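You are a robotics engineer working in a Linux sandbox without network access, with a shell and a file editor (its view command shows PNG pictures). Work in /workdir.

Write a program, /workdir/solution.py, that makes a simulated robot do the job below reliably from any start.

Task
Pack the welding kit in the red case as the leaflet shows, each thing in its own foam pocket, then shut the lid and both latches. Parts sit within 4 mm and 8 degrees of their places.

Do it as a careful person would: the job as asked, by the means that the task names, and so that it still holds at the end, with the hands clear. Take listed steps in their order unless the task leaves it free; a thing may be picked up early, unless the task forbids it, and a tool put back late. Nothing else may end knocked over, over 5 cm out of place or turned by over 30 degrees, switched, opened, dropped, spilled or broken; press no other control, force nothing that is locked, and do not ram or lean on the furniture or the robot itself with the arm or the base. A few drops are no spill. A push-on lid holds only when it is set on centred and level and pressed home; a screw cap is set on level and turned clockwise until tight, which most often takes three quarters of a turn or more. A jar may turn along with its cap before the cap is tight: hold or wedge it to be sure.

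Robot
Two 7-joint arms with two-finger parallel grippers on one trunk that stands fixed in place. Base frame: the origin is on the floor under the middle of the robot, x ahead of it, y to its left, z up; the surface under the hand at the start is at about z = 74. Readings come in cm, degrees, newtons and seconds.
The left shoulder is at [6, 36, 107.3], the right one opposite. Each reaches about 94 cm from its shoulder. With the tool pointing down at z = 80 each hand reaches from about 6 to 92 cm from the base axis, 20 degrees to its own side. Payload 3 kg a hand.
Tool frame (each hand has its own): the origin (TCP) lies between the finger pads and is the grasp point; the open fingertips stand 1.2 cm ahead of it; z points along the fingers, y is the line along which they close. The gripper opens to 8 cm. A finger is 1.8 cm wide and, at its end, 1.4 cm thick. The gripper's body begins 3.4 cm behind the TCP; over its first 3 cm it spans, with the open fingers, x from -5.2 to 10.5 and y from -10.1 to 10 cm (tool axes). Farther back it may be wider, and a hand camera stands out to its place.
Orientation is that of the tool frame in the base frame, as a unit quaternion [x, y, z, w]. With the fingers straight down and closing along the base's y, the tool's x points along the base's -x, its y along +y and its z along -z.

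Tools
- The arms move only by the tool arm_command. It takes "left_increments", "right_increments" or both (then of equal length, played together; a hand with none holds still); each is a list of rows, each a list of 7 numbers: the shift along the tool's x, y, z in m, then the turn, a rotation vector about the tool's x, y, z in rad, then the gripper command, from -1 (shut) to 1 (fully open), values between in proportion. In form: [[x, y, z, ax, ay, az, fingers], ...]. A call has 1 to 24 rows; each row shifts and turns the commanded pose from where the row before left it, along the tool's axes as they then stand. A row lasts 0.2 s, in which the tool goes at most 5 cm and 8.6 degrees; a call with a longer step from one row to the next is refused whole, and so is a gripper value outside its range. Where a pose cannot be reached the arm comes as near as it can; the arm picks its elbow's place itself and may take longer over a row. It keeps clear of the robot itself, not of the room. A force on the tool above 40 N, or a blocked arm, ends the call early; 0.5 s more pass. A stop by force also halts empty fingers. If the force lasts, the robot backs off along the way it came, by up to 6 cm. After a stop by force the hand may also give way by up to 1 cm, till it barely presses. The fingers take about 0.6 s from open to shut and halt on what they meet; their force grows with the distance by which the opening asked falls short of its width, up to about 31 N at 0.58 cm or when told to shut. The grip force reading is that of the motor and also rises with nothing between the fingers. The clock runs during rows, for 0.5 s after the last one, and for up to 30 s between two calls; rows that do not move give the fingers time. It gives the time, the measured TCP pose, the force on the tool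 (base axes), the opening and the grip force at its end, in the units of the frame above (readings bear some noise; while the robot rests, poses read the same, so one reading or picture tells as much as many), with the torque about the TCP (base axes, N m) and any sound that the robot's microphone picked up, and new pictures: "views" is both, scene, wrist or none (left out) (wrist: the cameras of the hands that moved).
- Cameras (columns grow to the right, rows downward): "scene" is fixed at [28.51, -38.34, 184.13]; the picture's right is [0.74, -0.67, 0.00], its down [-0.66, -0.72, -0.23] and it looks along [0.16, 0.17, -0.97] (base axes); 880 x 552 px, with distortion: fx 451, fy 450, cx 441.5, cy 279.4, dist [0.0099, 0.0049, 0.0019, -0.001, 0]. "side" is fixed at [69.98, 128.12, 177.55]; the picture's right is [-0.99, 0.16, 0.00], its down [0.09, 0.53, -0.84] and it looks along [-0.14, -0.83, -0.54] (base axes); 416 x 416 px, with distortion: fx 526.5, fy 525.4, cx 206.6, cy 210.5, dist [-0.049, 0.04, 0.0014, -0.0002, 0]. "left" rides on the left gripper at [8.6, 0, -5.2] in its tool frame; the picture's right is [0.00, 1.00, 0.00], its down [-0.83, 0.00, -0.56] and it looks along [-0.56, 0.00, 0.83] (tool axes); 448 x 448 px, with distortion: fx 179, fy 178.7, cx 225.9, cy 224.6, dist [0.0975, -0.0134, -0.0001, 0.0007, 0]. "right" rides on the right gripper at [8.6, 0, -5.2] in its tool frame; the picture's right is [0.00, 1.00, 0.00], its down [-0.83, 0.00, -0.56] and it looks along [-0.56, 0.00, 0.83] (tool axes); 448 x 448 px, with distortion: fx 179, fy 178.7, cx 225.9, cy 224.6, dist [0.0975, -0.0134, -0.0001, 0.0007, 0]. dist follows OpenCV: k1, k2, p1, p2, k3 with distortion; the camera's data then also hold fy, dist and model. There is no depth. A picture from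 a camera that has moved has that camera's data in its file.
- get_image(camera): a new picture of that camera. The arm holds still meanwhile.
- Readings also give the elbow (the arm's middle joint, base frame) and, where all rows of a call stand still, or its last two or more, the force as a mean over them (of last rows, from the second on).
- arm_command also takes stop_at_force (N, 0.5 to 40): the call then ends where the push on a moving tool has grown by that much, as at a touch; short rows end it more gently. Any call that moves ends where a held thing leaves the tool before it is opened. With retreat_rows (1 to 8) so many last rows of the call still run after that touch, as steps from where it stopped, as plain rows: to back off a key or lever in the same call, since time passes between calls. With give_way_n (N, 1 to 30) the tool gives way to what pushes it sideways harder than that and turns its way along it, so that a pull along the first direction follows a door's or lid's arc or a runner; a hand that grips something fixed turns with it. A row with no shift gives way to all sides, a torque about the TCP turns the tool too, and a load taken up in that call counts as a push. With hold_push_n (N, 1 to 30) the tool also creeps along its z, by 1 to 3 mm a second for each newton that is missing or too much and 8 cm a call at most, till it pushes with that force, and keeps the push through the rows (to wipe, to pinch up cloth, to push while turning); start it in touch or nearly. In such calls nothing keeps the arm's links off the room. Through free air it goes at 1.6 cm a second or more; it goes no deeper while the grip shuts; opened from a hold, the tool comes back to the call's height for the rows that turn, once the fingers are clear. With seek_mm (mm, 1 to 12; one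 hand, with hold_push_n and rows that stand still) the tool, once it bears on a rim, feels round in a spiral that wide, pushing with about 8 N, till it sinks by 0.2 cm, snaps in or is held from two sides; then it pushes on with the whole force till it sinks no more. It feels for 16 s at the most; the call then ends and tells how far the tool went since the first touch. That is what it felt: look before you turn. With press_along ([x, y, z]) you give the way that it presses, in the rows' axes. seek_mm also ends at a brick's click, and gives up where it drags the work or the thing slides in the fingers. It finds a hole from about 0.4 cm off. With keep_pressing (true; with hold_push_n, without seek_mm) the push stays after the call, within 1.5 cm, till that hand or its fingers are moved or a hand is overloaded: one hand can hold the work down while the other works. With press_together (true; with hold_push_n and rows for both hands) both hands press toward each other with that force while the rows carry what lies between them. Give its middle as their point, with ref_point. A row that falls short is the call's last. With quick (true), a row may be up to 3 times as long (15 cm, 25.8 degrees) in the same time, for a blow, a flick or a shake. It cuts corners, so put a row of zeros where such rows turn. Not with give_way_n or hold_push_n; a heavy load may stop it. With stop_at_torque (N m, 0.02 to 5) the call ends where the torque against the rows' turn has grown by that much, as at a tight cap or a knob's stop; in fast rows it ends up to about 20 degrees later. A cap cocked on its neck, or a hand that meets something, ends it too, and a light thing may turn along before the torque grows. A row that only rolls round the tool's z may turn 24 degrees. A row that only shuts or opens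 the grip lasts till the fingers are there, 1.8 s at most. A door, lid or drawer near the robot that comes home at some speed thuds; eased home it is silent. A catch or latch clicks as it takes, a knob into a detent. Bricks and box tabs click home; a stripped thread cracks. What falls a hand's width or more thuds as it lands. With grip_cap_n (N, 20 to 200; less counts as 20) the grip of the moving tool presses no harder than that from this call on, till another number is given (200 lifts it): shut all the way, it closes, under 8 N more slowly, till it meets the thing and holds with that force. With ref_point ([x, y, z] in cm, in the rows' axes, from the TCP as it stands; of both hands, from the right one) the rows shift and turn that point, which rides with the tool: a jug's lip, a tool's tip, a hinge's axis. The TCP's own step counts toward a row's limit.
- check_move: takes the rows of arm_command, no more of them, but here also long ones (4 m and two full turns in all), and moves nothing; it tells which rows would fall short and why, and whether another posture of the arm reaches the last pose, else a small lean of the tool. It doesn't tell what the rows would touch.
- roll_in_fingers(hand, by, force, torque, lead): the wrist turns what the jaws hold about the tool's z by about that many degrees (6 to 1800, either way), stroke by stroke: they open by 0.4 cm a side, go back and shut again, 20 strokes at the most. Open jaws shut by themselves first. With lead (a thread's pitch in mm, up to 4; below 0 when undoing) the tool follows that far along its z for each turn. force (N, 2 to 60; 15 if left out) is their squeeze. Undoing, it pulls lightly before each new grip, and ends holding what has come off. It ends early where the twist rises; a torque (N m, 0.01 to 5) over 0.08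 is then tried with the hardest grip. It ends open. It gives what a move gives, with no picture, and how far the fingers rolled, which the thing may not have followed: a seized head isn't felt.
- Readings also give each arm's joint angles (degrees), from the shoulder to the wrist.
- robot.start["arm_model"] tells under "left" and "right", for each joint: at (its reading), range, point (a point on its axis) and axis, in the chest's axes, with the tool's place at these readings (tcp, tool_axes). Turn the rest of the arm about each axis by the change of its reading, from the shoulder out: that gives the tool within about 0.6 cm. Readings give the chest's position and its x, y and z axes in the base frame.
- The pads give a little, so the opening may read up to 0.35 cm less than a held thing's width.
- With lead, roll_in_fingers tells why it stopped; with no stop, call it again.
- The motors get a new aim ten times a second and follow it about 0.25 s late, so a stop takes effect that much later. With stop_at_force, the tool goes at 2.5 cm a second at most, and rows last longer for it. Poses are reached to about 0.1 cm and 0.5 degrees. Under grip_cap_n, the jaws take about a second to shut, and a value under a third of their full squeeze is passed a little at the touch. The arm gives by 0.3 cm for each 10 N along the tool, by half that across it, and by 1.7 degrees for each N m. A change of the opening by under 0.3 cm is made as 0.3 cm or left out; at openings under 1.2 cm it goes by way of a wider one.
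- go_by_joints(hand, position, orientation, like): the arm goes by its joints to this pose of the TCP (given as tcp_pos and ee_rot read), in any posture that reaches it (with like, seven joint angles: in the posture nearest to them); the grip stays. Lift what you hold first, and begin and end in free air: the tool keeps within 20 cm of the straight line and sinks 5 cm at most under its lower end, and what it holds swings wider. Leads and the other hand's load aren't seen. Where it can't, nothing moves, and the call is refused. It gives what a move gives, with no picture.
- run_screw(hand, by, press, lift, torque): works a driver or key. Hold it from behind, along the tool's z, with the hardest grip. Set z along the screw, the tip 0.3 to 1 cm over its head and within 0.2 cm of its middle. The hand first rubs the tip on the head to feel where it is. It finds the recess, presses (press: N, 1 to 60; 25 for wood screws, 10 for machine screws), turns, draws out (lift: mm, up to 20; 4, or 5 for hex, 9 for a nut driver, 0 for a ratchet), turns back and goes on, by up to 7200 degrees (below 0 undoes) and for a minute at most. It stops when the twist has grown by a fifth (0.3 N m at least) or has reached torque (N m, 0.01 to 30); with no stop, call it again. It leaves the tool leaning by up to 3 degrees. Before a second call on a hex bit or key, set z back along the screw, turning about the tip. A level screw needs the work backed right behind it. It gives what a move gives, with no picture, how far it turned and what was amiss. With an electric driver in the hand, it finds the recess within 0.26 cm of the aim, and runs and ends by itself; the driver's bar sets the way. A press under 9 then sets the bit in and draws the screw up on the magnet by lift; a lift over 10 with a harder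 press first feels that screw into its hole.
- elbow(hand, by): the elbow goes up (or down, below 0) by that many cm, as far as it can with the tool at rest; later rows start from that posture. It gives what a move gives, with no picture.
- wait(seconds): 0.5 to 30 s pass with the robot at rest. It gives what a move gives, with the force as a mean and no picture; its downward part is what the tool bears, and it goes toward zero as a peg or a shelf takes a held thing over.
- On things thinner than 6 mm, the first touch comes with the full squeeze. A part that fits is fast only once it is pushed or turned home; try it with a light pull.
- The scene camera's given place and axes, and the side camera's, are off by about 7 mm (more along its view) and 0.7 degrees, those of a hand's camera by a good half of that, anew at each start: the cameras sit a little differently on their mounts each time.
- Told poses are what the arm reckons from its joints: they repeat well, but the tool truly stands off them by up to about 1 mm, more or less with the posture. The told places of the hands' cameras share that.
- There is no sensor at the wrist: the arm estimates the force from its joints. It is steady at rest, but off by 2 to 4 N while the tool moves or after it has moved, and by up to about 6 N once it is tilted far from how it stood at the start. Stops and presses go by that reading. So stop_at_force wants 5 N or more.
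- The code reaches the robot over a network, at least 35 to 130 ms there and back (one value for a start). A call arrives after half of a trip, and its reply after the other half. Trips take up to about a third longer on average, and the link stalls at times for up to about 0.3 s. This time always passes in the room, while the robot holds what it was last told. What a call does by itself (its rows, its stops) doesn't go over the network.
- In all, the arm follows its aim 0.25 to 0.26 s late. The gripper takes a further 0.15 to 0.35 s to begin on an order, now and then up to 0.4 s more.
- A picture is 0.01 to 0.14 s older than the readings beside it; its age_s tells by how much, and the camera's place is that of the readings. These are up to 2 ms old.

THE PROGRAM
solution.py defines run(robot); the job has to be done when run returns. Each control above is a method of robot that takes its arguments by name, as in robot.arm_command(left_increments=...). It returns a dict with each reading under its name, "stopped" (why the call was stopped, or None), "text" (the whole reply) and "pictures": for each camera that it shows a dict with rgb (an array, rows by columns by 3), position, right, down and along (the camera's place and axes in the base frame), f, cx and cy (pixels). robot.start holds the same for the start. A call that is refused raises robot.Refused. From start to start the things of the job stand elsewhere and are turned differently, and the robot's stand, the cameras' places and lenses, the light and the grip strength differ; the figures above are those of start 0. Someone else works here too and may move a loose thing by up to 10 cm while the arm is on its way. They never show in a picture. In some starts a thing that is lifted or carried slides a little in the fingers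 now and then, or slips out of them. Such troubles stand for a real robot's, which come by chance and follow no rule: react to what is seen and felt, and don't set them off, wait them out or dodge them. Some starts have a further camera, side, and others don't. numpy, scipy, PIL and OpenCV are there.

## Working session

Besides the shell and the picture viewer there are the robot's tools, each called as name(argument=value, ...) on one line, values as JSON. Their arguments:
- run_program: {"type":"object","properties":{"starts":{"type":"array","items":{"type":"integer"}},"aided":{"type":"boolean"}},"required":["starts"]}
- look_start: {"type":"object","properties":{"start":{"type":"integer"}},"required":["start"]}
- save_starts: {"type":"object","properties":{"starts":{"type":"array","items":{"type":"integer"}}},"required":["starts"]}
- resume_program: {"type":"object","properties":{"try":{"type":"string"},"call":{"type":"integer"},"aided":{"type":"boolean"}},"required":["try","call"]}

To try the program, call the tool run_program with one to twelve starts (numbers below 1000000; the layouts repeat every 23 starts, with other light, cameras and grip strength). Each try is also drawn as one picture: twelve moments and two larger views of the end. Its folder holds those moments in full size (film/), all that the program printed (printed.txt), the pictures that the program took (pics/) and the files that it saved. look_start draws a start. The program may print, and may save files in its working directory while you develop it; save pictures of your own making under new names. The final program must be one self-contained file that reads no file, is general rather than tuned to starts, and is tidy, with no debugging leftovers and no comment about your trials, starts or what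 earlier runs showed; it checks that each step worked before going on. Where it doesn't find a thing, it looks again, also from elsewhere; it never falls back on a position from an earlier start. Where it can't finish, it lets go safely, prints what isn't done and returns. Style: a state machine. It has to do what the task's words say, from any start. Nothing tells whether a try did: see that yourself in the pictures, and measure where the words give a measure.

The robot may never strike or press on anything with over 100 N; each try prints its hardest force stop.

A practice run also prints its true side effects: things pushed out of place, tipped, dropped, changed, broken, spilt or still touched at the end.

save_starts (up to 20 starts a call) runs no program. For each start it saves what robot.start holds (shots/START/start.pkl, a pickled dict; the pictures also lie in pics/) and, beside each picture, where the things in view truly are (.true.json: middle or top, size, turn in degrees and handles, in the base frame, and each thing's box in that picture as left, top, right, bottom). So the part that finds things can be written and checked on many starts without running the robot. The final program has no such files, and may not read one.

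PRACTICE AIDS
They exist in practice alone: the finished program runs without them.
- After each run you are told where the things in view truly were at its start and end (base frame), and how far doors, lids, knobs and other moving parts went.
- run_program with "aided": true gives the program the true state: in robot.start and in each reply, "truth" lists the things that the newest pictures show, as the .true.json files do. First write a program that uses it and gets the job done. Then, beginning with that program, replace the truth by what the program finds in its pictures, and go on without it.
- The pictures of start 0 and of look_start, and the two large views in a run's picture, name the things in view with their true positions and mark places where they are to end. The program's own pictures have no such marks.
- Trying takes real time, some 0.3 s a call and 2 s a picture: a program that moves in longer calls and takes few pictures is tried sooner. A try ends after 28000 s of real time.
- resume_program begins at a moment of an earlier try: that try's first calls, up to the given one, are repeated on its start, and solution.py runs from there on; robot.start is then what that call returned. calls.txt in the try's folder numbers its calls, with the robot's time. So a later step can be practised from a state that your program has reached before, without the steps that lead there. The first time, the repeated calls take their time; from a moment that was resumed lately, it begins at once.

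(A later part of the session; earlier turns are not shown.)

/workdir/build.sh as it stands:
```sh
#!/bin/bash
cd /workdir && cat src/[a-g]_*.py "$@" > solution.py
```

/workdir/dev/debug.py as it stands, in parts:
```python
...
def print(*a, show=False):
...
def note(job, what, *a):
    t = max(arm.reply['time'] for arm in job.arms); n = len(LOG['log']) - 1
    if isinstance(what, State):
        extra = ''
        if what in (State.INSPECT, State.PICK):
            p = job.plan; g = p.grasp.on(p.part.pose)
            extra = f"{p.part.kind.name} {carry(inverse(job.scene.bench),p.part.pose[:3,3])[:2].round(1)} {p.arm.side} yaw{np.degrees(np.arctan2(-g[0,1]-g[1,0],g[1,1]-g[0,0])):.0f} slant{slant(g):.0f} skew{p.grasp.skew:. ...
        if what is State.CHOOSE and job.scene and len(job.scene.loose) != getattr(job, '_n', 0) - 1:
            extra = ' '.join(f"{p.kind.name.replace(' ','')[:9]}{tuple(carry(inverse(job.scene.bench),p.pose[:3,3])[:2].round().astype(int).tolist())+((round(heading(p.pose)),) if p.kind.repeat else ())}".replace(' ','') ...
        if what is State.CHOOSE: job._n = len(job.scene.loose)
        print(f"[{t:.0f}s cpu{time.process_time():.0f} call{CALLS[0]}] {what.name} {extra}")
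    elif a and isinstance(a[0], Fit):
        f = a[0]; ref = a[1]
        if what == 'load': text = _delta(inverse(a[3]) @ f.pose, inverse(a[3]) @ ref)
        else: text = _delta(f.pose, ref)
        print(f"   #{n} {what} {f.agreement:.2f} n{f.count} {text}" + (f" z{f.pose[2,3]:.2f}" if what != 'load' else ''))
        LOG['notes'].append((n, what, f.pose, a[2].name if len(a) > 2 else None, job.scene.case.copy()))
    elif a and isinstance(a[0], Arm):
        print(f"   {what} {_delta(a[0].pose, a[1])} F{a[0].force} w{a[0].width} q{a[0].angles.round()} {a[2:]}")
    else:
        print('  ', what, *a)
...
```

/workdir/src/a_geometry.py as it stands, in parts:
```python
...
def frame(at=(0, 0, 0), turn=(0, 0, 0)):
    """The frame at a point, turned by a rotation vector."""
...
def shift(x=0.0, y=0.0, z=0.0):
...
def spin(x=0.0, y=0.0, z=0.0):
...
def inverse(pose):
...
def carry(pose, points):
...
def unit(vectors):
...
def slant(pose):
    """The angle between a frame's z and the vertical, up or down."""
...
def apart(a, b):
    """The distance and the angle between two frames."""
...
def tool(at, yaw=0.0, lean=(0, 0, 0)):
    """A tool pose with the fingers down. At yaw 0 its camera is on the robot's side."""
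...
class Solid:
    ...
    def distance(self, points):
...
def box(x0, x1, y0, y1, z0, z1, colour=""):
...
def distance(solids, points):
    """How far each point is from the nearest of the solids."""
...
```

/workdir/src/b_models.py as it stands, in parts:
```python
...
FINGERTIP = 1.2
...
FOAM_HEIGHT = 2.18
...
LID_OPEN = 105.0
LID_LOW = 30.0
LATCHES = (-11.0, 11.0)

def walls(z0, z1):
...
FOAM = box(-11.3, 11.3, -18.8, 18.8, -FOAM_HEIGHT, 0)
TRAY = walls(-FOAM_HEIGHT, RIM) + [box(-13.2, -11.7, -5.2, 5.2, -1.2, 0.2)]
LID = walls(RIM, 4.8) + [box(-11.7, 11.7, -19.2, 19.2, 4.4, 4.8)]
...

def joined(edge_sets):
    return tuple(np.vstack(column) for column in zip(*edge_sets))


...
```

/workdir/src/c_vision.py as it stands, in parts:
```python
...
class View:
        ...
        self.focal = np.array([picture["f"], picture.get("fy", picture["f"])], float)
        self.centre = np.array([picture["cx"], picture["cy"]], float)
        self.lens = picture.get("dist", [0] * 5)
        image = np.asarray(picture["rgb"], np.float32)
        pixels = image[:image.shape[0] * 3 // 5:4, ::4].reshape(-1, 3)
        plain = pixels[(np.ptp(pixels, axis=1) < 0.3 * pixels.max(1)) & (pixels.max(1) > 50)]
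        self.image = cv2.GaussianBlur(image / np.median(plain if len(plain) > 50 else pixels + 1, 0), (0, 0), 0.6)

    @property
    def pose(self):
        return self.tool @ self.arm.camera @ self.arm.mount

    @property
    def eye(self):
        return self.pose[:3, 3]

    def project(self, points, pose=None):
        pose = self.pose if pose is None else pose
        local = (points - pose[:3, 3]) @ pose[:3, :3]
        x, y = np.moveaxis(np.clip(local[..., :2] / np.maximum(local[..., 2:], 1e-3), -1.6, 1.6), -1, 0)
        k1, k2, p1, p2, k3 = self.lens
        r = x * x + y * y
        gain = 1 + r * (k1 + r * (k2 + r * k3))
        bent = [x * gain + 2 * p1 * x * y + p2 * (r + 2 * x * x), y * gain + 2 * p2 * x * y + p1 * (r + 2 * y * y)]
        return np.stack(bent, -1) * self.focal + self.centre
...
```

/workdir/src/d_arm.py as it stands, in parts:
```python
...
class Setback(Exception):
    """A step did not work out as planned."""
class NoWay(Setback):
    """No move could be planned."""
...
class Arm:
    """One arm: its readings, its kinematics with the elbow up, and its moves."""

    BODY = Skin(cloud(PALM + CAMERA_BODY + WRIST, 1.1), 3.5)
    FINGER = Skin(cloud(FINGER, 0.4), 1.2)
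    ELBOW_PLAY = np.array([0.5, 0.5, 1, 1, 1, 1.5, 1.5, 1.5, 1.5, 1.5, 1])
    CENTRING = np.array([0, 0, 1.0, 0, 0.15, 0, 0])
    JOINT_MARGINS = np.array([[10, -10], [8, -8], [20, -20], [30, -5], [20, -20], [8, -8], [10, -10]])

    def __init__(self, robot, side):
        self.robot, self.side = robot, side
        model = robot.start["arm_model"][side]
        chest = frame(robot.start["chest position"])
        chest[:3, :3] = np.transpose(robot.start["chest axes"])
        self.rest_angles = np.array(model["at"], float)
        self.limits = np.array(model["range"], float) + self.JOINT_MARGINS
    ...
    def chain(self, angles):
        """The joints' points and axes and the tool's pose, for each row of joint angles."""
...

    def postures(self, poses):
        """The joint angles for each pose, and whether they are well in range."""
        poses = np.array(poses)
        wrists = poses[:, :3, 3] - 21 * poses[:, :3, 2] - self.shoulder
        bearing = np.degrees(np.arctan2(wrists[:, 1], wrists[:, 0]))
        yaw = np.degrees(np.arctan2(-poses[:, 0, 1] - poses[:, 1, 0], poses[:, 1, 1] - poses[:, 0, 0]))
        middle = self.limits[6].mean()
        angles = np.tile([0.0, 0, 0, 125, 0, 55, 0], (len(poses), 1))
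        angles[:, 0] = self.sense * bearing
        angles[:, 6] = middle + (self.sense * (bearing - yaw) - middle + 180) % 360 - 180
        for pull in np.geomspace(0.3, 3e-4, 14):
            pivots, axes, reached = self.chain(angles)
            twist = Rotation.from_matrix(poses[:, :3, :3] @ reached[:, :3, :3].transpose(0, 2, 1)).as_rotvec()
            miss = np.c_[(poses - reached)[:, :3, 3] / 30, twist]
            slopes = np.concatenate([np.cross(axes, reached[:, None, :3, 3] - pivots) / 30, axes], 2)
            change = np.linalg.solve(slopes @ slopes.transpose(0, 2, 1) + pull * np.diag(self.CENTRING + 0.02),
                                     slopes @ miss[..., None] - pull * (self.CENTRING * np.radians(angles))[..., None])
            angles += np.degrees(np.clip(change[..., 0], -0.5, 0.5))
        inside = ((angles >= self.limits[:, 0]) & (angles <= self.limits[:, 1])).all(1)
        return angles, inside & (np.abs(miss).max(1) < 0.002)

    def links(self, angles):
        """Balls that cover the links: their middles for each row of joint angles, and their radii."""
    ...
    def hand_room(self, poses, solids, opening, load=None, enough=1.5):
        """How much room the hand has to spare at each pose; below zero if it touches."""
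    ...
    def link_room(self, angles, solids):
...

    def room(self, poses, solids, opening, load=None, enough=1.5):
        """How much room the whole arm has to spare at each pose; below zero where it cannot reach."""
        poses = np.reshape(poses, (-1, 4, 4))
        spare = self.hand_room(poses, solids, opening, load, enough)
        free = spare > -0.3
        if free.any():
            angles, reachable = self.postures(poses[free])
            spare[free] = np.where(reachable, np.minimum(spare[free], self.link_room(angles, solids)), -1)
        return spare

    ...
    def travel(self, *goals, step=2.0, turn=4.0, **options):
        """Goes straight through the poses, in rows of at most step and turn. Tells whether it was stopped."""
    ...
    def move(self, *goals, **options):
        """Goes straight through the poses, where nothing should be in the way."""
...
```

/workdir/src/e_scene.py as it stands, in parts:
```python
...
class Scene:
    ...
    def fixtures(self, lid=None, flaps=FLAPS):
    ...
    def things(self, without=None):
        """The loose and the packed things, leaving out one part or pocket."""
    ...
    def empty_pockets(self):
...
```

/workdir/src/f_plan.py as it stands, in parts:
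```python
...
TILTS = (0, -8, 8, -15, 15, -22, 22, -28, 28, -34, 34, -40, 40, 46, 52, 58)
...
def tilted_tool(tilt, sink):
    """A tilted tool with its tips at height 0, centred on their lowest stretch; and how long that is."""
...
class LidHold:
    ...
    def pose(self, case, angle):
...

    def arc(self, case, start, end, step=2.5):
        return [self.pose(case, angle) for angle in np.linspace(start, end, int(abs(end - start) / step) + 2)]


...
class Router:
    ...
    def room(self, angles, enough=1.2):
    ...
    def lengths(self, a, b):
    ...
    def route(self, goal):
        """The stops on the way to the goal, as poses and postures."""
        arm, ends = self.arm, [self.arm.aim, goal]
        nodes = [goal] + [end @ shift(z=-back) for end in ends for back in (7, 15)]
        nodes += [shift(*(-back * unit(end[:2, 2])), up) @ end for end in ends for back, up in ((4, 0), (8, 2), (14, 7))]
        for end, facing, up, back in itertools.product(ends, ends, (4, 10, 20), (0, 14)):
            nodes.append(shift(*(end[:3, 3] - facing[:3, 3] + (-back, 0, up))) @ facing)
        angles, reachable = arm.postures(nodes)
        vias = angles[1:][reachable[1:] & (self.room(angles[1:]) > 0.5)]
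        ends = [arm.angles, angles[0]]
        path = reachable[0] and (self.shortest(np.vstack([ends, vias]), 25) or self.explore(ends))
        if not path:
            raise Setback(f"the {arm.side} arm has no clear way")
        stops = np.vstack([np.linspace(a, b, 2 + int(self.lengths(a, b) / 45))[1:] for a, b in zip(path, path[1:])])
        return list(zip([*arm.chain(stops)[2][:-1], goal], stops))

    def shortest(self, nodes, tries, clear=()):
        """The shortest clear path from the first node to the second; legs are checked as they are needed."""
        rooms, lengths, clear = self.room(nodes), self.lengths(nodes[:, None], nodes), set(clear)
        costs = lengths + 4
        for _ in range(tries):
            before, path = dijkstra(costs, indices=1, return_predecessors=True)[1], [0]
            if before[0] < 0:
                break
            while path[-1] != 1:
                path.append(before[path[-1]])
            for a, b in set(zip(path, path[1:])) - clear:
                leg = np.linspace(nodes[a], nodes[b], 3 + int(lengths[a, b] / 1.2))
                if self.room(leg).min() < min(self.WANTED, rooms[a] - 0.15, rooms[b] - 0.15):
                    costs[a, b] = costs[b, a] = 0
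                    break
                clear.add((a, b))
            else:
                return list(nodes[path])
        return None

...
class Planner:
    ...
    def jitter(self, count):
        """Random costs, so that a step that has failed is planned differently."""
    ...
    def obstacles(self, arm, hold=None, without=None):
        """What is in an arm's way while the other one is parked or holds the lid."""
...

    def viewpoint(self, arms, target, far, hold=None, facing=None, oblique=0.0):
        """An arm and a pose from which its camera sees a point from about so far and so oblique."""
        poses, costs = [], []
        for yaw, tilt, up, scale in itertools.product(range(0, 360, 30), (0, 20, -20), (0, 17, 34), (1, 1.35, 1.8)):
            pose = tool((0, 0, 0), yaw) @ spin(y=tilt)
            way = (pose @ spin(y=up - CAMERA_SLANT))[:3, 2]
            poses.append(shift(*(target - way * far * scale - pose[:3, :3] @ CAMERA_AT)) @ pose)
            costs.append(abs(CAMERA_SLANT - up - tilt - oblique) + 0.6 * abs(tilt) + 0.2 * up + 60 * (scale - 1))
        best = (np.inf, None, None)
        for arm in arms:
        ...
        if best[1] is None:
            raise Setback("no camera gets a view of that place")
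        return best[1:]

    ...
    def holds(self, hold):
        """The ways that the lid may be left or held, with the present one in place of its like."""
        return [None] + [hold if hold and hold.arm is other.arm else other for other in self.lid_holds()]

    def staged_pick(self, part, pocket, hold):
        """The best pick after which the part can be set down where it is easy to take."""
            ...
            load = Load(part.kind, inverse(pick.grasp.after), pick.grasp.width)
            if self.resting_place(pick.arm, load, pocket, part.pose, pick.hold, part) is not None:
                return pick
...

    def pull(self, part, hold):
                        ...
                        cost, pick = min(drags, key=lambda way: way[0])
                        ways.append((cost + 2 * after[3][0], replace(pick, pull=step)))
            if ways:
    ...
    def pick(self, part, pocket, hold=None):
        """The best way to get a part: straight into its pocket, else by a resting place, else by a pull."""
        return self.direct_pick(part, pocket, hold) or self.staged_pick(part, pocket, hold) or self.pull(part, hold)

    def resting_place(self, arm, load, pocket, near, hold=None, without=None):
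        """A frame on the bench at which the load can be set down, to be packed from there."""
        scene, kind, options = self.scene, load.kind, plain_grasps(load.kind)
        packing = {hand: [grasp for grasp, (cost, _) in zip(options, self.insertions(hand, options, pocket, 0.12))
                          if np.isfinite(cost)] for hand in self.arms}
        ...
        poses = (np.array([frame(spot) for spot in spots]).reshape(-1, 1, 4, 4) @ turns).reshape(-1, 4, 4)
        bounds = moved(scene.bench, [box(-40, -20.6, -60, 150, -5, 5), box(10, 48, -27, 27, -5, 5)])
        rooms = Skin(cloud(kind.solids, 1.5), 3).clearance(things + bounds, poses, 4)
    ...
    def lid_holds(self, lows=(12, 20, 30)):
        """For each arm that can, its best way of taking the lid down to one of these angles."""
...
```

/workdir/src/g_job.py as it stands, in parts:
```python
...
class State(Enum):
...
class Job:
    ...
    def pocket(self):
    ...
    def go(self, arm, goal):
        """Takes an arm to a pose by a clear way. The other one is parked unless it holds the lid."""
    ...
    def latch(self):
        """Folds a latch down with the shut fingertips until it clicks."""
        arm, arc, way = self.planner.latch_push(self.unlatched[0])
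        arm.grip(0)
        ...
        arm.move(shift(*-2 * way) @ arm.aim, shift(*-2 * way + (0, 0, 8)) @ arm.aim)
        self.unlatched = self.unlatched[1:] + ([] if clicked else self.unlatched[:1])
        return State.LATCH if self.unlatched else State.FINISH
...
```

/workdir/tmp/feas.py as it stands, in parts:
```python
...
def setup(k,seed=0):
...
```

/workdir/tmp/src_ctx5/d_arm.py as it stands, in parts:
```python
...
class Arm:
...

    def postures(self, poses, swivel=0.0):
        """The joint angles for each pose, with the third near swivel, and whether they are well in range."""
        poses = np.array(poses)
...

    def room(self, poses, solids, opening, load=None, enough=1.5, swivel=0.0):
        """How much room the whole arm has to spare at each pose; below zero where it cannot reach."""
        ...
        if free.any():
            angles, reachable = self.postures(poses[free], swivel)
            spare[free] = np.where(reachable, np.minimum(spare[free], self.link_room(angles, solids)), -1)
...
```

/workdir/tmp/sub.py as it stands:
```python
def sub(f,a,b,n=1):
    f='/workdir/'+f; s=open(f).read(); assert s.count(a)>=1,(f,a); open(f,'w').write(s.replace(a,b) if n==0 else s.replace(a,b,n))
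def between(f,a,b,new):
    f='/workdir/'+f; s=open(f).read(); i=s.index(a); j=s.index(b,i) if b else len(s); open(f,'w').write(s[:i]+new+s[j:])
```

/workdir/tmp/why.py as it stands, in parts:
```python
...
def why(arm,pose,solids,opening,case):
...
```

```bash
cd /workdir; grep -n "^TRAY\|^LID_LOW\|^def joined" src/*.py; cd tmp; python3 - <<'E'
from sub import *
f='src/b_models.py'
sub(f,"TRAY = walls(","SUNK_FOAM = box(-11.3, 11.3, -18.8, 18.8, -FOAM_HEIGHT, -0.15)\nTRAY = walls(")
sub(f,"LID_LOW = 30.0\n","")
sub(f,"def joined(edge_sets):",'''def carry_edges(pose, edges):
    points, along, out, contrast = edges
    return carry(pose, points), along @ pose[:3, :3].T, out @ pose[:3, :3].T, contrast


def joined(edge_sets):''')
f='src/f_plan.py'
sub(f,'''    def arc(self, case, start''','''    @property
    def firm(self):
        return abs(self.arm.width - 3.0) < 0.4

    def angle(self, case):
        """The lid's angle, from where the hand is."""
        return min(np.arange(LID_OPEN), key=lambda angle: apart(self.pose(case, angle), self.arm.pose)[0])

    def arc(self, case, start''')
sub(f,'''            raise Setback(f"the {arm.side} arm has no clear way")''','''            raise NoWay(f"the {arm.side} arm has no clear way")''')
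sub(f,'''raise Setback("no camera gets''','''raise NoWay("no camera gets''')
sub(f,'''                leg = np.linspace(nodes[a], nodes[b], 3 + int(lengths[a, b] / 1.2))
                if self.room(leg).min() < min(self.WANTED, rooms[a] - 0.15, rooms[b] - 0.15):
''','''                gone = np.linspace(0, lengths[a, b], 3 + int(lengths[a, b] / 1.2))
                needed = [np.maximum(rooms[end] - 0.15, np.minimum(0.1, rooms[end] - 0.15 + 0.1 * way))
                          for end, way in ((a, gone), (b, gone[::-1]))]
                if (self.room(np.linspace(nodes[a], nodes[b], len(gone))) < np.minimum(self.WANTED, np.min(needed, 0))).any():
''')
sub(f,'''    def viewpoint(self''','''    def retreat(self, arm):
        """The roomiest pose a little way up or back from where an arm has stopped."""
        back = -unit(arm.pose[:3, 2] * (1, 1, 0))
        poses = [shift(*(back * far + (0, 0, up))) @ arm.pose for far, up in ((0, 3), (2, 2), (3, 0), (0, 1), (0, 0))]
        solids = self.scene.fixtures() + self.scene.things() + self.other(arm).solids()
        return poses[arm.room(poses, solids, arm.width, arm.load).argmax()]

    def viewpoint(self''')
sub(f,'''        return [None] + [hold if hold and hold.arm is other.arm else other for other in self.lid_holds()]
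''','''        present = [hold] if hold else []
        return [None] + present + [other for other in self.lid_holds() if not hold or other.arm is not hold.arm]
''')
sub(f,'''"""The ways that the lid may be left or held, with the present one in place of its like."""''','''"""The lid left open, held as it is now, and held by any other arm."""''')
sub(f,"def staged_pick(self, part, pocket, hold):","def staged_pick(self, part, hold):")
sub(f,"self.resting_place(pick.arm, load, pocket, part.pose, pick.hold, part)","self.resting_place(pick.arm, load, part.pose, pick.hold, part)")
sub(f,"self.staged_pick(part, pocket, hold) or","self.staged_pick(part, hold) or")
sub(f,"ways.append((cost + 2 * after[3][0], replace(pick, pull=step)))","ways.append((cost + 2 * after[3][0], replace(pick, opening=0, pull=step)))")
sub(f,'''    def resting_place(self, arm, load, pocket, near, hold=None, without=None):''','''    def clear_up(self, part, hold):
        """A pick that takes a near neighbour of a part away."""
        gaps = {other: distance(other.solids, carry(part.pose, part.kind.shell)).min()
                for other in self.scene.loose if other is not part and other.kind.grips}
        near = sorted((other for other in gaps if gaps[other] < 5), key=gaps.get)
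        return next(filter(None, (self.staged_pick(other, hold) for other in near)), None)

    def resting_place(self, arm, load, near, hold=None, without=None):''')
sub(f,'''        packing = {hand:''','''        pocket = next(pocket for pocket in scene.empty_pockets() if pocket.kind is kind)
        packing = {hand:''')
sub(f,"[box(-40, -20.6, -60, 150, -5, 5), box(10, 48, -27, 27, -5, 5)]","[box(-40, -20.6, -60, 150, -5, 5), box(10, 48, -27, 27, -5, 5), box(-40, 48, 46, 90, -5, 5)]")
open('/workdir/'+f,'a').write('''
    def shutting_hold(self):
        holds = self.lid_holds((0,))
        if not holds:
            raise NoWay("no arm can take the lid all the way down")
        return holds[int(self.whim) % len(holds)]

    def touch(self, pocket):
        """An arm, a pose and an opening with which the fingertips rest on top of a packed part."""
        kind, seat = pocket.kind, self.scene.case @ self.scene.packed[pocket]
        grip = kind.grips[0]
        top, opening = kind.tops[0] if kind.tops else (0, 0, kind.height), max(0.0, grip.width - 2)
        poses = np.array([seat @ frame(top, (0, 0, yaw)) @ tilted_tool(tilt, 0.05)[0]
                          for tilt in TILTS[:9] for yaw in grip.yaws])
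        ways = []
        for arm in self.arms:
            solids = self.obstacles(arm, None, pocket)
            good = np.all([arm.room(shift(z=up) @ poses, solids, opening) > 0.05 for up in (0, 4)], axis=0)
            ways += [(slant(pose) + 0.1 * apart(pose, arm.aim)[0], arm, pose) for pose in poses[good]]
        if not ways:
            raise NoWay(f"the packed {kind.name} cannot be touched")
        return *min(ways, key=lambda way: way[0])[1:], opening

    def latch_push(self, latch):
        """An arm, the poses through which its shut fingertips fold a latch down, and the way that they push last."""
        case = self.scene.case
        arc = [np.add((-12.9, latch, 3.1), carry(spin(y=-angle), (-3.5, 0, 0.15))) for angle in range(-10, 91, 10)]
        arc += [arc[-1] + (0.3, 0, 0)]
        corners = np.array([(x, y, FINGERTIP) for x in (-0.9, 0.9) for y in (-1.4, 1.4)])
        leans = itertools.product((0, -20, 20, -35, 35), (-15, -4, -30))
        for (aside, back), yaw, arm in itertools.product(leans, (0, 90, 270, 180), self.arms):
            hand = spin(y=back) @ tool((0, 0, 0), yaw, (aside, 0, 0))
            tips = carry(hand, corners)
            lead = tips @ (1, 0, -1)
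            poses = [case @ shift(*(point - tips[lead > lead.max() - 0.1].mean(0))) @ hand for point in arc]
            solids = self.scene.fixtures(0, []) + self.other(arm).solids(self.other(arm).parking)
            if arm.room(poses + [shift(-2, 0, 8) @ poses[-1]], solids, 0).min() > 0.1:
                return arm, poses, case[:3, 0]
        raise NoWay("no arm reaches the latch")
''')
between('dev/debug.py',"        if what in (State.INSPECT","        if what is State.CHOOSE and job.scene",'''        if what in (State.INSPECT, State.PICK, State.PULL):
            p = job.plan; g = p.part.pose @ p.grasp.before
            extra = f"{p.part.kind.name} {carry(inverse(job.scene.bench),p.part.pose[:3,3])[:2].round(1)} {p.arm.side} yaw{np.degrees(np.arctan2(-g[0,1]-g[1,0],g[1,1]-g[0,0])):.0f} slant{slant(g):.0f} skew{apart(p.grasp.before,p.grasp.after)[1]:.0f} open{p.opening:.1f} lid{job.scene.lid} {'direct' if p.direct else ''} {'' if p.pull is None else p.pull}"
''')
E
cd ..; ./build.sh dev/debug.py; cd tmp; cat > t30.py <<'E'
from feas import *
for k in range(23):
    sc,arms,pl=setup(k); sc.loose=[]; sc.packed={p:p.pose for p in S.POCKETS}
    out=[f"L{k}",sc.case[:2,3].round()]+[(h.arm.side[0],h.latch,h.tilts) for h in pl.lid_holds((0,))]
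    for l in S.LATCHES:
        try:
            a,P,w=pl.latch_push(l); out.append(f"{a.side[0]} y{yaw(P[0]):.0f} z{P[0][:3,2].round(2)}")
        except S.NoWay: out.append('NONE')
    print(*out)
E
python3 t30.py; grep -n "hand_room\|^FLAPS" ../src/b_models.py
```

```text
src/b_models.py:28:LID_LOW = 30.0
src/b_models.py:38:TRAY = walls(-FOAM_HEIGHT, RIM) + [box(-13.2, -11.7, -5.2, 5.2, -1.2, 0.2)]
src/b_models.py:77:def joined(edge_sets):
L0 [ 47. -19.] ('r', 11.0, (0, -10)) ('l', 11.0, (0, -10)) l y0 z[ 0.3 -0.  -1. ] l y0 z[ 0.3 -0.  -1. ]
L1 [ 57. -19.] ('r', -11.0, (0, -10)) ('l', 11.0, (0, -25)) l y0 z[ 0.3 -0.  -1. ] r y0 z[ 0.3 -0.  -1. ]
L2 [ 56. -19.] ('r', -11.0, (0, -10)) ('l', 11.0, (0, -25)) l y0 z[ 0.3 -0.  -1. ] r y0 z[ 0.3 -0.  -1. ]
L3 [56. -9.] ('r', -11.0, (0, -10)) ('l', 11.0, (0, -10)) r y0 z[ 0.3 -0.  -1. ] r y0 z[ 0.3 -0.  -1. ]
L4 [56. -9.] ('r', -11.0, (0, -10)) ('l', 11.0, (0, -10)) r y-0 z[ 0.3  0.  -1. ] r y-0 z[ 0.3  0.  -1. ]
L5 [47. -9.] ('r', 11.0, (0, -10)) ('l', 11.0, (0, -10)) l y-0 z[ 0.3  0.  -1. ] r y180 z[ 0.3  0.  -1. ]
L6 [57. -9.] ('r', -11.0, (0, -10)) ('l', 11.0, (0, -10)) r y-0 z[ 0.3  0.  -1. ] r y-0 z[ 0.3  0.  -1. ]
L7 [46. -9.] ('r', 11.0, (0, -10)) ('l', 11.0, (0, -10)) l y-1 z[ 0.3  0.  -1. ] r y179 z[ 0.3  0.  -1. ]
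L8 [ 56. -19.] ('r', -11.0, (0, -10)) ('l', 11.0, (0, -25)) l y0 z[ 0.3 -0.  -1. ] r y0 z[ 0.3 -0.  -1. ]
L9 [ 41. -14.] ('r', 11.0, (0, -10)) ('l', 11.0, (0, -10)) NONE r y-180 z[ 0.3 -0.  -1. ]
L10 [56. -9.] ('r', -11.0, (0, -10)) ('l', 11.0, (0, -10)) r y0 z[ 0.3 -0.  -1. ] r y0 z[ 0.3 -0.  -1. ]
L11 [ 57. -19.] ('r', -11.0, (0, -10)) ('l', 11.0, (0, -25)) l y0 z[ 0.3 -0.  -1. ] r y0 z[ 0.3 -0.  -1. ]
L12 [46. -9.] ('r', 11.0, (0, -10)) ('l', 11.0, (0, -10)) l y0 z[ 0.3 -0.  -1. ] r y-180 z[ 0.3 -0.  -1. ]
L13 [ 47. -29.] ('l', 11.0, (0, -25)) NONE l y-0 z[ 0.3  0.  -1. ]
L14 [ 47. -10.] ('r', 11.0, (0, -10)) ('l', 11.0, (0, -10)) l y-0 z[ 0.3  0.  -1. ] r y180 z[ 0.3  0.  -1. ]
L15 [ 56. -10.] ('r', -11.0, (0, -10)) ('l', 11.0, (0, -10)) r y0 z[ 0.3 -0.  -1. ] r y0 z[ 0.3 -0.  -1. ]
L16 [ 51. -14.] ('r', 11.0, (0, -10)) ('l', 11.0, (0, -10)) l y-0 z[ 0.3  0.  -1. ] l y-0 z[ 0.3  0.  -1. ]
L17 [47. -9.] ('r', 11.0, (0, -10)) ('l', 11.0, (0, -10)) l y0 z[ 0.3 -0.  -1. ] r y-180 z[ 0.3 -0.  -1. ]
L18 [ 51. -24.] ('r', 11.0, (0, -10)) ('l', 11.0, (0, -25)) l y-174 z[ 0.5 -0.3 -0.8] l y0 z[ 0.3 -0.  -1. ]
L19 [ 51. -15.] ('r', 11.0, (0, -10)) ('l', 11.0, (0, -10)) l y-0 z[ 0.3  0.  -1. ] l y-0 z[ 0.3  0.  -1. ]
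L20 [ 41. -35.] ('l', 11.0, (0, -55)) NONE l y-180 z[ 0.3 -0.  -1. ]
L21 [56. -9.] ('r', -11.0, (0, -10)) ('l', 11.0, (0, -10)) r y0 z[ 0.3 -0.  -1. ] r y0 z[ 0.3 -0.  -1. ]
L22 [ 57. -19.] ('r', -11.0, (0, -10)) ('l', 11.0, (0, -25)) l y0 z[ 0.3 -0.  -1. ] r y0 z[ 0.3 -0.  -1. ]
40:FLAPS = [box(-17.3, -11.7, y - 1.5, y + 1.5, 2.2, 3.4) for y in LATCHES]
```

```bash
cd /workdir/tmp; cat > t31.py <<'E'
from why import *
import itertools
for k in (9,13,20,18):
    sc,arms,pl=setup(k); sc.loose=[]; case=sc.case; latch=-11
    arc = [np.add((-12.9, latch, 3.1), S.carry(S.spin(y=-angle), (-3.5, 0, 0.15))) for angle in (-10,45,90)]
    corners = np.array([(x, y, 1.2) for x in (-0.9, 0.9) for y in (-1.4, 1.4)])
    for arm in arms:
        M=[];P=[]
        for aside,back,yw in itertools.product((0,-20,20,-35,35,-50,50,-60,60),(-45,-30,-15,-4,6),range(0,360,30)):
            hand = S.spin(y=back) @ S.tool((0, 0, 0), yw, (aside, 0, 0)); tips = S.carry(hand, corners); lead = tips @ (1, 0, -1)
            p=[case @ S.shift(*(point - tips[lead > lead.max() - 0.1].mean(0))) @ hand for point in arc]
            P.append(p+[S.shift(z=3)@p[0]]); M.append((aside,back,yw))
        P=np.array(P); so=sc.fixtures(0,[])+pl.other(arm).solids(pl.other(arm).parking)
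        r=np.array([arm.room(P[:,j],so,0) for j in range(4)]).T; ok=r.min(1)>.05
        print(k,arm.side,sorted([M[i] for i in np.flatnonzero(ok)],key=lambda m:abs(m[0])+abs(m[1]+15))[:10])
        for m in ((0,-15,0),(0,-4,0),(35 ,-4,90),(-35 ,-4,270)): print('    ',m,[why(arm,p,so,0,case) for p in P[M.index(m)][[0,2,3]]])
E
python3 t31.py
```

```text
9 right []
     (0, -15, 0) ['reach j2=-119 j4=221', 'reach j4=183 j6=-40', 'reach j4=196']
     (0, -4, 0) ['reach j4=190', 'reach j4=181', 'reach j4=192']
     (35, -4, 90) ['reach j2=-117 j4=222', 'reach j4=172', 'reach j2=-117 j4=217']
     (-35, -4, 270) ['reach j4=173', '-0.7 cam/[-12   0   0]', 'reach j4=175']
9 left [(0, -4, 180), (-20, -15, 0), (-20, -15, 180)]
     (0, -15, 0) ['-0.8 wrist/[-35 -22  18]', '0.4 palm/[-11   0   3]', '-0.8 wrist/[-35 -22  18]']
     (0, -4, 0) ['0.1 cam/[-35 -22  18]', '-0.1 palm/[-11   0   3]', '0.1 cam/[-35 -22  18]']
     (35, -4, 90) ['-8.5 link1/[-35 -22  18]', '-6.0 link1/[-35 -22  18]', '-8.6 link1/[-35 -22  18]']
     (-35, -4, 270) ['1.7 palm/[-35 -22  18]', '-0.7 cam/[-12   0   0]', '1.7 palm/[-35 -22  18]']
13 right []
     (0, -15, 0) ['reach j4=188 j6=-28', 'reach j4=179 j6=-37', 'reach j4=191']
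     (0, -4, 0) ['reach j4=185', 'reach j4=176', 'reach j4=186']
     (35, -4, 90) ['reach j4=172', '-0.5 palm/[0 0 5]', 'reach j4=174']
     (-35, -4, 270) ['reach j4=175 j7=169', 'reach j7=180', 'reach j4=179 j7=158']
13 left []
     (0, -15, 0) ['-6.2 link1/[-41  -7  18]', '-3.6 link1/[-41  -7  18]', '-6.3 link1/[-41  -7  18]']
     (0, -4, 0) ['-4.0 link1/[-41  -7  18]', 'reach j4=36', '-4.0 link1/[-41  -7  18]']
     (35, -4, 90) ['reach j2=115 j4=10', 'reach j2=115 j4=10', 'reach j2=115 j4=10']
     (-35, -4, 270) ['-2.1 link1/[-41  -7  18]', '-0.7 cam/[-12   0   0]', '-2.2 link1/[-41  -7  18]']
20 right []
     (0, -15, 0) ['reach j2=-115 j4=220', 'reach j4=183 j6=-41', 'reach j4=197']
     (0, -4, 0) ['reach j4=190', 'reach j4=182', 'reach j4=193']
     (35, -4, 90) ['reach j4=174', '-0.5 palm/[0 0 5]', 'reach j4=176']
     (-35, -4, 270) ['reach j2=-120 j4=222', 'reach j4=172 j7=186', 'reach j4=189 j7=152']
20 left []
     (0, -15, 0) ['reach ', 'reach ', 'reach j4=13']
     (0, -4, 0) ['reach j4=35', 'reach j2=100 j4=16', 'reach ']
     (35, -4, 90) ['reach j2=115 j4=10', 'reach j2=115 j4=10 j7=-204', 'reach j2=115 j4=10 j7=-231']
     (-35, -4, 270) ['-8.2 link1/[-35  -2  18]', '-6.6 link1/[-35  -2  18]', '-8.2 link1/[-35  -2  18]']
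18 right []
     (0, -15, 0) ['reach j4=183', 'reach j4=174 j6=-30', 'reach j4=185']
     (0, -4, 0) ['reach j4=178', 'reach j4=170', 'reach j4=180']
     (35, -4, 90) ['2.2 palm/[-12   0   3]', '-0.5 palm/[0 0 5]', 'reach j4=171']
     (-35, -4, 270) ['reach j7=167', 'reach j7=174', 'reach j4=170 j7=159']
18 left [(0, -4, 180), (-20, -15, 0), (-20, -15, 180), (-20, -30, 90), (-20, -30, 180), (-20, -30, 270)]
     (0, -15, 0) ['-0.5 link1/[-45 -13  18]', '0.4 palm/[-12   0   3]', '-0.6 link1/[-45 -13  18]']
     (0, -4, 0) ['0.9 link1/[-45 -13  18]', '-0.1 palm/[-12   0   3]', '0.9 link1/[-45 -13  18]']
     (35, -4, 90) ['reach j2=111 j4=10 j7=-203', 'reach j2=115 j4=10 j7=-205', 'reach j2=110 j4=10 j7=-203']
     (-35, -4, 270) ['2.2 palm/[-12   0   3]', '-0.7 cam/[-12   0   0]', '2.5 link1/[-45 -13  18]']
```

```bash
cd /workdir/tmp; python3 - <<'E'
from sub import *
f='src/d_arm.py'
sub(f,'''def postures(self, poses):
        """The joint angles for each pose, and whether they are well in range."""''','''def postures(self, poses, swivel=0.0):
        """The joint angles for each pose, with the third near swivel, and whether they are well in range."""''')
sub(f,"- pull * (self.CENTRING * np.radians(angles))[..., None])","- pull * (self.CENTRING * np.radians(angles - (0, 0, swivel, 0, 0, 0, 0)))[..., None])")
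sub(f,"""    def room(self, poses, solids, opening, load=None, enough=1.5):""","""    def room(self, poses, solids, opening, load=None, enough=1.5, swivel=0.0):""")
sub(f,"self.postures(poses[free])","self.postures(poses[free], swivel)")
E
cd ..; ./build.sh dev/debug.py; cd tmp; cat > t31.py <<'E'
from why import *
import itertools
for k in (9,13,20):
    sc,arms,pl=setup(k); sc.loose=[]; case=sc.case; latch=-11
    arc = [np.add((-12.9, latch, 3.1), S.carry(S.spin(y=-angle), (-2.6, 0, 0.15))) for angle in (-10,45,90)]
    corners = np.array([(x, y, 1.2) for x in (-0.9, 0.9) for y in (-1.4, 1.4)])
    for arm in arms:
      for sw in (0,-40,40,-80,80,-120,120):
        M=[];P=[]
        for aside,back,yw in itertools.product((0,-15,15,-25,25,-35,35),(-15,-4,6),range(0,360,30)):
            hand = S.spin(y=back) @ S.tool((0, 0, 0), yw, (aside, 0, 0)); tips = S.carry(hand, corners); lead = tips @ (1, 0, -1)
            p=[case @ S.shift(*(point - tips[lead > lead.max() - 0.1].mean(0))) @ hand for point in arc]
            P.append(p+[S.shift(z=2)@p[0]]); M.append((aside,back,yw))
        P=np.array(P); so=sc.fixtures(0,[])+pl.other(arm).solids(pl.other(arm).parking)
        r=np.array([arm.room(P[:,j],so,0,swivel=sw) for j in range(4)]).T; ok=r.min(1)>.05
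        o=sorted(np.flatnonzero(ok),key=lambda i:abs(M[i][0])+abs(M[i][1]+15))
        if o: print(k,arm.side,sw,len(o),[M[i] for i in o[:6]],arm.postures(P[o[0]],sw)[0][[0,2]].round().tolist())
E
python3 t31.py
```

```text
9 left 0 9 [(0, -4, 0), (0, -4, 90), (0, -4, 180), (0, -4, 210), (0, -4, 240), (-15, -15, 0)] [[74.0, 37.0, -1.0, 107.0, -6.0, 35.0, 78.0], [72.0, 42.0, -1.0, 104.0, -6.0, 33.0, 76.0]]
9 left -40 4 [(-15, -15, 0), (-15, -15, 180), (-15, -15, 210), (-25, -15, 210)] [[106.0, 41.0, -29.0, 115.0, 29.0, 12.0, 57.0], [102.0, 46.0, -26.0, 112.0, 34.0, 10.0, 51.0]]
9 left 40 8 [(0, -4, 0), (0, -4, 90), (0, -4, 180), (0, -4, 210), (0, -4, 240), (-15, -15, 180)] [[42.0, 44.0, 34.0, 105.0, -41.0, 43.0, 99.0], [41.0, 49.0, 33.0, 101.0, -44.0, 42.0, 99.0]]
9 left 80 7 [(0, -4, 90), (0, -4, 180), (0, -4, 210), (0, -4, 240), (-15, -15, 180), (-15, -15, 210)] [[19.0, 68.0, 67.0, 102.0, -76.0, 66.0, -157.0], [18.0, 74.0, 66.0, 99.0, -80.0, 66.0, -158.0]]
13 left 40 4 [(-15, -15, 0), (-15, -15, 180), (-15, -15, 210), (-25, -15, 210)] [[53.0, 64.0, 31.0, 69.0, -56.0, 42.0, 101.0], [52.0, 69.0, 31.0, 64.0, -56.0, 41.0, 99.0]]
13 left 80 4 [(-15, -15, 0), (-15, -15, 180), (-15, -15, 210), (-25, -15, 210)] [[37.0, 81.0, 66.0, 68.0, -92.0, 60.0, 106.0], [38.0, 86.0, 66.0, 63.0, -93.0, 58.0, 103.0]]
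```

```bash
cd /workdir/tmp; cat > t32.py <<'E'
from why import *
import itertools
for k in (20,13):
    sc,arms,pl=setup(k); sc.loose=[]; case=sc.case; latch=-11
    arc = [np.add((-12.9, latch, 3.1), S.carry(S.spin(y=-angle), (-2.6, 0, 0.15))) for angle in (-10,45,90)]
    corners = np.array([(x, y, 1.2) for x in (-0.9, 0.9) for y in (-1.4, 1.4)])
    for arm in arms:
      for sw in (0,-40,40,-80,80,-120,120):
        M=[];P=[]
        for aside,back,yw in itertools.product((0,-15,15,-25,25,-35,35),(-15,-4,6),range(0,360,30)):
            hand = S.spin(y=back) @ S.tool((0, 0, 0), yw, (aside, 0, 0)); tips = S.carry(hand, corners); lead = tips @ (1, 0, -1)
            p=[case @ S.shift(*(point - tips[lead > lead.max() - 0.1].mean(0))) @ hand for point in arc]
            P.append(p); M.append((aside,back,yw))
        P=np.array(P); so=sc.fixtures(0,[])+pl.other(arm).solids(pl.other(arm).parking)
        h=np.array([arm.hand_room(P[:,j],so,0) for j in range(3)]).min(0); idx=np.flatnonzero(h>0.05)
        A=np.array([arm.postures(P[idx,j],sw)[0] for j in range(3)])
        err=np.array([np.linalg.norm((arm.chain(A[j])[2]-P[idx,j])[:,:3,3],axis=1) for j in range(3)]).max(0)
        viol=np.maximum(arm.limits[:,0]-A,A-arm.limits[:,1]).max((0,2)); lr=np.array([arm.link_room(A[j],so) for j in range(3)]).min(0)
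        bad=np.maximum(viol/2,-lr)+50*(err>.2); i=bad.argmin()
        print(k,arm.side,sw,M[idx[i]],round(viol[i]),round(lr[i],1),A[0,i].round(),A[2,i].round())
print(arms[0].limits.T, arms[0].links(arms[0].angles[None])[1])
E
python3 t32.py
```

```text
20 right 0 (25, -15, 180) 11 13.6 [-32.  -9.  -2. 180.  69.  31.  77.] [-29.   4.   1. 172.  84.  29.  65.]
20 right -40 (25, -15, 180) 12 13.6 [  7. -14. -45. 181.  57.  23.  84.] [ 12.   6. -39. 172.  86.  33.  65.]
20 right 40 (25, -15, 180) 10 13.6 [-69. -11.  38. 179.  75.  37.  74.] [-71.   6.  41. 172.  81.  25.  66.]
20 right -80 (25, -15, 180) 16 12.3 [ 19. -25. -81. 185.   2.  14. 117.] [  59.  -27. -105.  179.   32.    3.   99.]
20 right 80 (25, -15, 180) 14 11.4 [-100.  -25.   74.  178.   84.   53.   70.] [-123.   28.   71.  180.   16.    3.  109.]
20 right -120 (25, -15, 150) 13 10.1 [  23.  -34. -102.  182.  -46.   19. -181.] [  57.  -28. -116.  180.  -10.    2. -202.]
20 right 120 (25, -15, 180) 10 13.6 [-104.  -79.   99.  179.  107.  106.   75.] [-148.   -9.  122.  172.   87.   36.   65.]
20 left 0 (0, -4, 180) 20 -9.4 [  78.   77.   -0.   31.   -3.   71. -102.] [  76.   98.   -0.   16.   -3.   83. -104.]
20 left -40 (0, -4, 180) 10 -8.6 [  92.   78.  -34.   48.   35.   69. -113.] [  97.   58.  -36.   76.   37.   54. -122.]
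20 left 40 (15, -15, 120) 11 -10.4 [  71.   84.   32.   25.  -48.   96. -140.] [  36.   43.   35.   51.  -32.   55. -110.]
20 left -80 (0, -4, 180) 11 -9.6 [ 120.   62.  -57.   53.   97.   52. -140.] [  87.   93.  -69.   25.   67.   77. -110.]
20 left 80 (15, -15, 120) 26 -9.1 [  89.  105.   65.   10. -100.   99. -163.] [  88.  109.   65.   10.  -98.   93. -165.]
20 left -120 (0, -4, 150) 25 -12.8 [  84.   95. -105.   11.  101.   85. -137.] [  86.   98. -105.   19.  102.   82. -143.]
20 left 120 (15, -15, 180) 20 -10.6 [  71.   85.  100.   16. -123.  102.  -89.] [  70.   87.  101.   16. -121.   97.  -91.]
13 right 0 (-25, -15, 30) 5 14.4 [ -10.   -6.   -0.  174. -108.   23.   69.] [  -8.    7.    0.  166. -115.   25.   79.]
13 right -40 (25, -15, 330) 5 14.2 [ 30.  -8. -41. 174.  85.  22. -67.] [ 32.   8. -39. 167.  99.  32. -77.]
13 right 40 (15, -15, 300) 5 12.9 [-43.  -4.  40. 174. 106.  19. -49.] [-43.  12.  36. 164. 120.  12. -70.]
13 right -80 (25, -15, 330) 14 4.3 [ 57. -29. -89. 183.  18.  -0. -23.] [  82.  -36. -107.  175.   38.   -9.  -40.]
13 right 80 (25, -15, 330) 11 4.5 [-80. -20.  75. 174.  94.  45. -68.] [-98.  35.  69. 176.  21.  -9. -27.]
13 right -120 (0, -4, 150) 10 11.7 [  98.    1. -128.  179.  -60.   -3. -120.] [ 140.  -15. -137.  173.   51.  -13. -199.]
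13 right 120 (25, -15, 330) 8 14.3 [-84. -71.  97. 177. 113.  94. -57.] [-128.  -13.  122.  167.  100.   37.  -76.]
13 left 0 (-25, -15, 30) 1 -0.8 [ 74.  56.  -4.  81. -11.  15. 110.] [ 72.  62.  -3.  76.  -9.  15. 107.]
13 left -40 (0, -4, 0) 0 -6.0 [ 89.  73. -35.  48.  32.  65.  63.] [ 83.  81. -35.  36.  33.  68.  64.]
13 left 40 (-25, -15, 210) -24 4.4 [ 49.  62.  29.  76. -62.  27. -43.] [ 49.  67.  29.  71. -62.  26. -46.]
13 left -80 (0, -4, 0) 3 -7.7 [ 98.  86. -69.  46.  69.  76.  56.] [ 90.  91. -69.  33.  69.  76.  59.]
13 left 80 (-15, -15, 210) -7 3.1 [ 33.  80.  66.  75. -94.  60. -40.] [ 33.  84.  65.  71. -96.  58. -43.]
13 left -120 (0, -4, 90) 15 -8.3 [ 100.  102. -104.   47.  105.   89. -214.] [  92.  103. -104.   36.  105.   86. -212.]
13 left 120 (0, -4, 270) 12 -0.9 [  46.  101.  103.   47. -111.   92.    1.] [  51.  102.  103.   36. -112.   87.   -4.]
[[-154.  -91. -144.   36. -144.  -25. -199.]
 [ 154.   91.  144.  169.  144.  171.  109.]] [5.5 5.8 5.5 6.5 7.  7.  7.5 7.5 7.5 7.5 7. ]
```

```bash
cd /workdir/tmp; python3 - <<'E'
from sub import *
f='src/d_arm.py'
sub(f,'''def postures(self, poses, swivel=0.0):
        """The joint angles for each pose, with the third near swivel, and whether they are well in range."""''','''def postures(self, poses):
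        """The joint angles for each pose, and whether they are well in range."""''')
sub(f,"np.radians(angles - (0, 0, swivel, 0, 0, 0, 0)))","np.radians(angles))")
sub(f,"enough=1.5, swivel=0.0):","enough=1.5):")
sub(f,"self.postures(poses[free], swivel)","self.postures(poses[free])")
sub(f,"[30, -5]","[30, -3]")
between('src/f_plan.py',"    def latch_push(",None,'''    def latch_push(self, latch):
        """An arm and the poses through which its shut fingertips fold a latch down, leaning as they must."""
        corners = np.array([(x, y, FINGERTIP) for x in (-0.9, 0.9) for y in (-1.4, 1.4)])
        angles, leans = np.array([-50, *range(-10, 91, 10)]), np.array([-15, -9, -4, 3, 10, 18, 26, 34])

        def pose(angle, hand):
            tips = carry(hand, corners)
            lead = tips @ (1, 0, -1)
            point = np.add((-12.9, latch, 3.1), carry(spin(y=-angle), (-2.8, 0, 0.15)))
            return self.scene.case @ shift(*(point - tips[lead > lead.max() - 0.1].mean(0))) @ hand

        ways = []
        for aside, yaw, arm in itertools.product((0, -14, 14, -21, 21, -27, 27), (0, 180), self.arms):
            poses = np.array([[pose(angle, spin(y=lean) @ tool((0, 0, 0), yaw, (aside, 0, 0))) for lean in leans]
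                              for angle in angles])
            solids = self.scene.fixtures(0, []) + self.other(arm).solids(self.other(arm).parking)
            good = (arm.room(poses, solids, 0).reshape(poses.shape[:2]) > 0.05) & (leans < 87 - angles[:, None])
            if good.any(1).all():
                chosen = good.argmax(1)
                ways.append((abs(aside) + leans[chosen].max() + 0.01 * yaw + 10 * self.jitter(1)[0],
                             arm, list(poses[np.arange(len(angles)), chosen])))
        if not ways:
            raise NoWay("no arm reaches the latch")
        return min(ways, key=lambda way: way[0])[1:]
''')
between('src/g_job.py',"        arm, arc, way = self.planner.latch_push","        self.unlatched = self.unlatched[1:]",'''        arm, arc = self.planner.latch_push(self.unlatched[0])
        arm.grip(0)
        self.go(arm, arc[0])
        arm.sounds = ""
        if not arm.travel(*arc, step=0.4, stop_at_force=20):
            further = 0.2 if "click" in arm.sounds else 0.5 + 0.15 * self.visits[State.LATCH]
            arm.travel(shift(*self.scene.case[:3, 0] * further) @ arc[-1], step=0.1, stop_at_force=10)
        clicked = "click" in arm.sounds
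        arm.move(*arc[int(np.argmin([apart(pose, arm.aim)[0] for pose in arc]))::-1], step=1)
''')
E
cd ..; ./build.sh dev/debug.py; cd tmp; cat > t30.py <<'E'
from feas import *
for k in (0,1,5,9,13,16,18,20):
    sc,arms,pl=setup(k); sc.loose=[]; sc.packed={p:p.pose for p in S.POCKETS}
    out=[f"L{k}",sc.case[:2,3].round()]
    for l in S.LATCHES:
        try:
            a,P=pl.latch_push(l); out.append(f"{a.side[0]} y{yaw(P[0]):.0f} z{P[0][:2,2].round(2)*100}{P[-1][:2,2].round(2)*100} j4 {a.postures(P)[0][:,3].max():.0f}")
        except S.NoWay: out.append('NONE')
    print(*out)
E
python3 t30.py
```

```text
L0 [ 47. -19.] l y0 z[26. -0.][26. -0.] j4 92 l y0 z[26. -0.][26. -0.] j4 138
L1 [ 57. -19.] l y0 z[26. -0.][26. -0.] j4 83 r y0 z[26. -0.][26. -0.] j4 152
L5 [47. -9.] l y-0 z[26.  0.][26.  0.] j4 116 r y180 z[26.  0.][26.  0.] j4 147
L9 [ 41. -14.] l y0 z[26. -0.][26. -0.] j4 108 r y-180 z[26. -0.][26. -0.] j4 158
L13 [ 47. -29.] r y2 z[-16.  36.][24. 36.] j4 171 l y-0 z[26.  0.][26.  0.] j4 121
L16 [ 51. -14.] l y-0 z[26.  0.][26.  0.] j4 103 l y-0 z[26.  0.][26.  0.] j4 142
L18 [ 51. -24.] l y0 z[26. -0.][26. -0.] j4 74 l y0 z[26. -0.][26. -0.] j4 127
L20 [ 41. -35.] NONE l y0 z[26. -0.][26. -0.] j4 112
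```

```bash
cd /workdir/tmp; cat > t32.py <<'E'
from why import *
import itertools
sc,arms,pl=setup(20); sc.loose=[]; case=sc.case; latch=-11; arm=arms[0]
corners = np.array([(x, y, 1.2) for x in (-0.9, 0.9) for y in (-1.4, 1.4)])
so=sc.fixtures(0,[])+pl.other(arm).solids(pl.other(arm).parking)
def pose(angle,hand,r,op=0):
    tips = S.carry(hand, corners); lead = tips @ (1, 0, -1)
    point = np.add((-12.9, latch, 3.1), S.carry(S.spin(y=-angle), (-r, 0, 0.15)))
    return case @ S.shift(*(point - tips[lead > lead.max() - 0.1].mean(0))) @ hand
for r in (2.8,2.2):
 for angle in (-50,-10,30,50,70,80,90):
    M=[(a,l,y) for a in (0,14,21,27,33,40) for l in (-15,-9,-4,3,10,18,26,34) for y in (0,150,165,180,195,210) if l<87-angle]
    P=np.array([pose(angle,S.spin(y=l)@S.tool((0,0,0),y,(a,0,0)),r) for a,l,y in M])
    h=arm.hand_room(P,so,0); A=arm.postures(P)[0]; ok=np.flatnonzero((h>.05)&(np.abs(arm.chain(A)[2]-P)[:,:3,3].max(1)<.1)); o=ok[np.argsort(A[ok,3])[:3]]
    print(r,angle,[(M[i],round(A[i,3]),round(A[i,5]),round(A[i,6])) for i in o])
E
python3 t32.py
```

```text
2.8 -50 [((40, 34, 0), 155, 67, -37), ((33, 34, 0), 157, 63, -33), ((40, 26, 0), 159, 63, -44)]
2.8 -10 [((40, 26, 0), 160, 59, -46), ((27, 34, 0), 160, 57, -30), ((21, 34, 0), 162, 54, -25)]
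2.8 30 [((40, 10, 195), 165, 48, 98), ((40, 3, 0), 167, 46, -77), ((40, 3, 180), 167, 46, 103)]
2.8 50 [((40, -4, 180), 168, 44, 91), ((40, -4, 0), 168, 44, -89), ((40, -9, 180), 168, 44, 82)]
2.8 70 [((40, -4, 180), 166, 43, 90), ((33, -4, 180), 170, 36, 90), ((33, -9, 165), 170, 36, -264)]
2.8 80 [((33, -9, 180), 170, 36, 81), ((33, -9, 0), 170, 36, -99), ((33, -15, 165), 170, 37, -275)]
2.8 90 [((33, -15, 165), 169, 37, -275), ((14, -15, 150), 170, 20, -281), ((21, -15, 150), 171, 25, -269)]
2.2 -50 [((40, 34, 0), 154, 67, -37), ((33, 34, 0), 156, 63, -33), ((40, 26, 0), 158, 62, -44)]
2.2 -10 [((40, 26, 0), 159, 59, -46), ((21, 34, 0), 161, 54, -25), ((33, 26, 0), 162, 55, -41)]
2.2 30 [((40, 10, 0), 165, 49, -66), ((40, 3, 0), 167, 47, -76), ((40, 3, 180), 167, 47, 104)]
2.2 50 [((40, 3, 0), 166, 46, -77), ((40, 3, 180), 166, 46, 103), ((40, -4, 180), 168, 45, 92)]
2.2 70 [((40, -9, 180), 167, 44, 83), ((40, -9, 0), 167, 44, -97), ((40, -15, 180), 168, 44, 73)]
2.2 80 [((40, -15, 165), 168, 44, -271), ((40, -15, 180), 168, 44, 73), ((40, -15, 0), 168, 44, -107)]
2.2 90 [((40, -15, 165), 167, 44, -271), ((33, -9, 165), 169, 37, -262), ((33, -15, 165), 170, 37, -273)]
```

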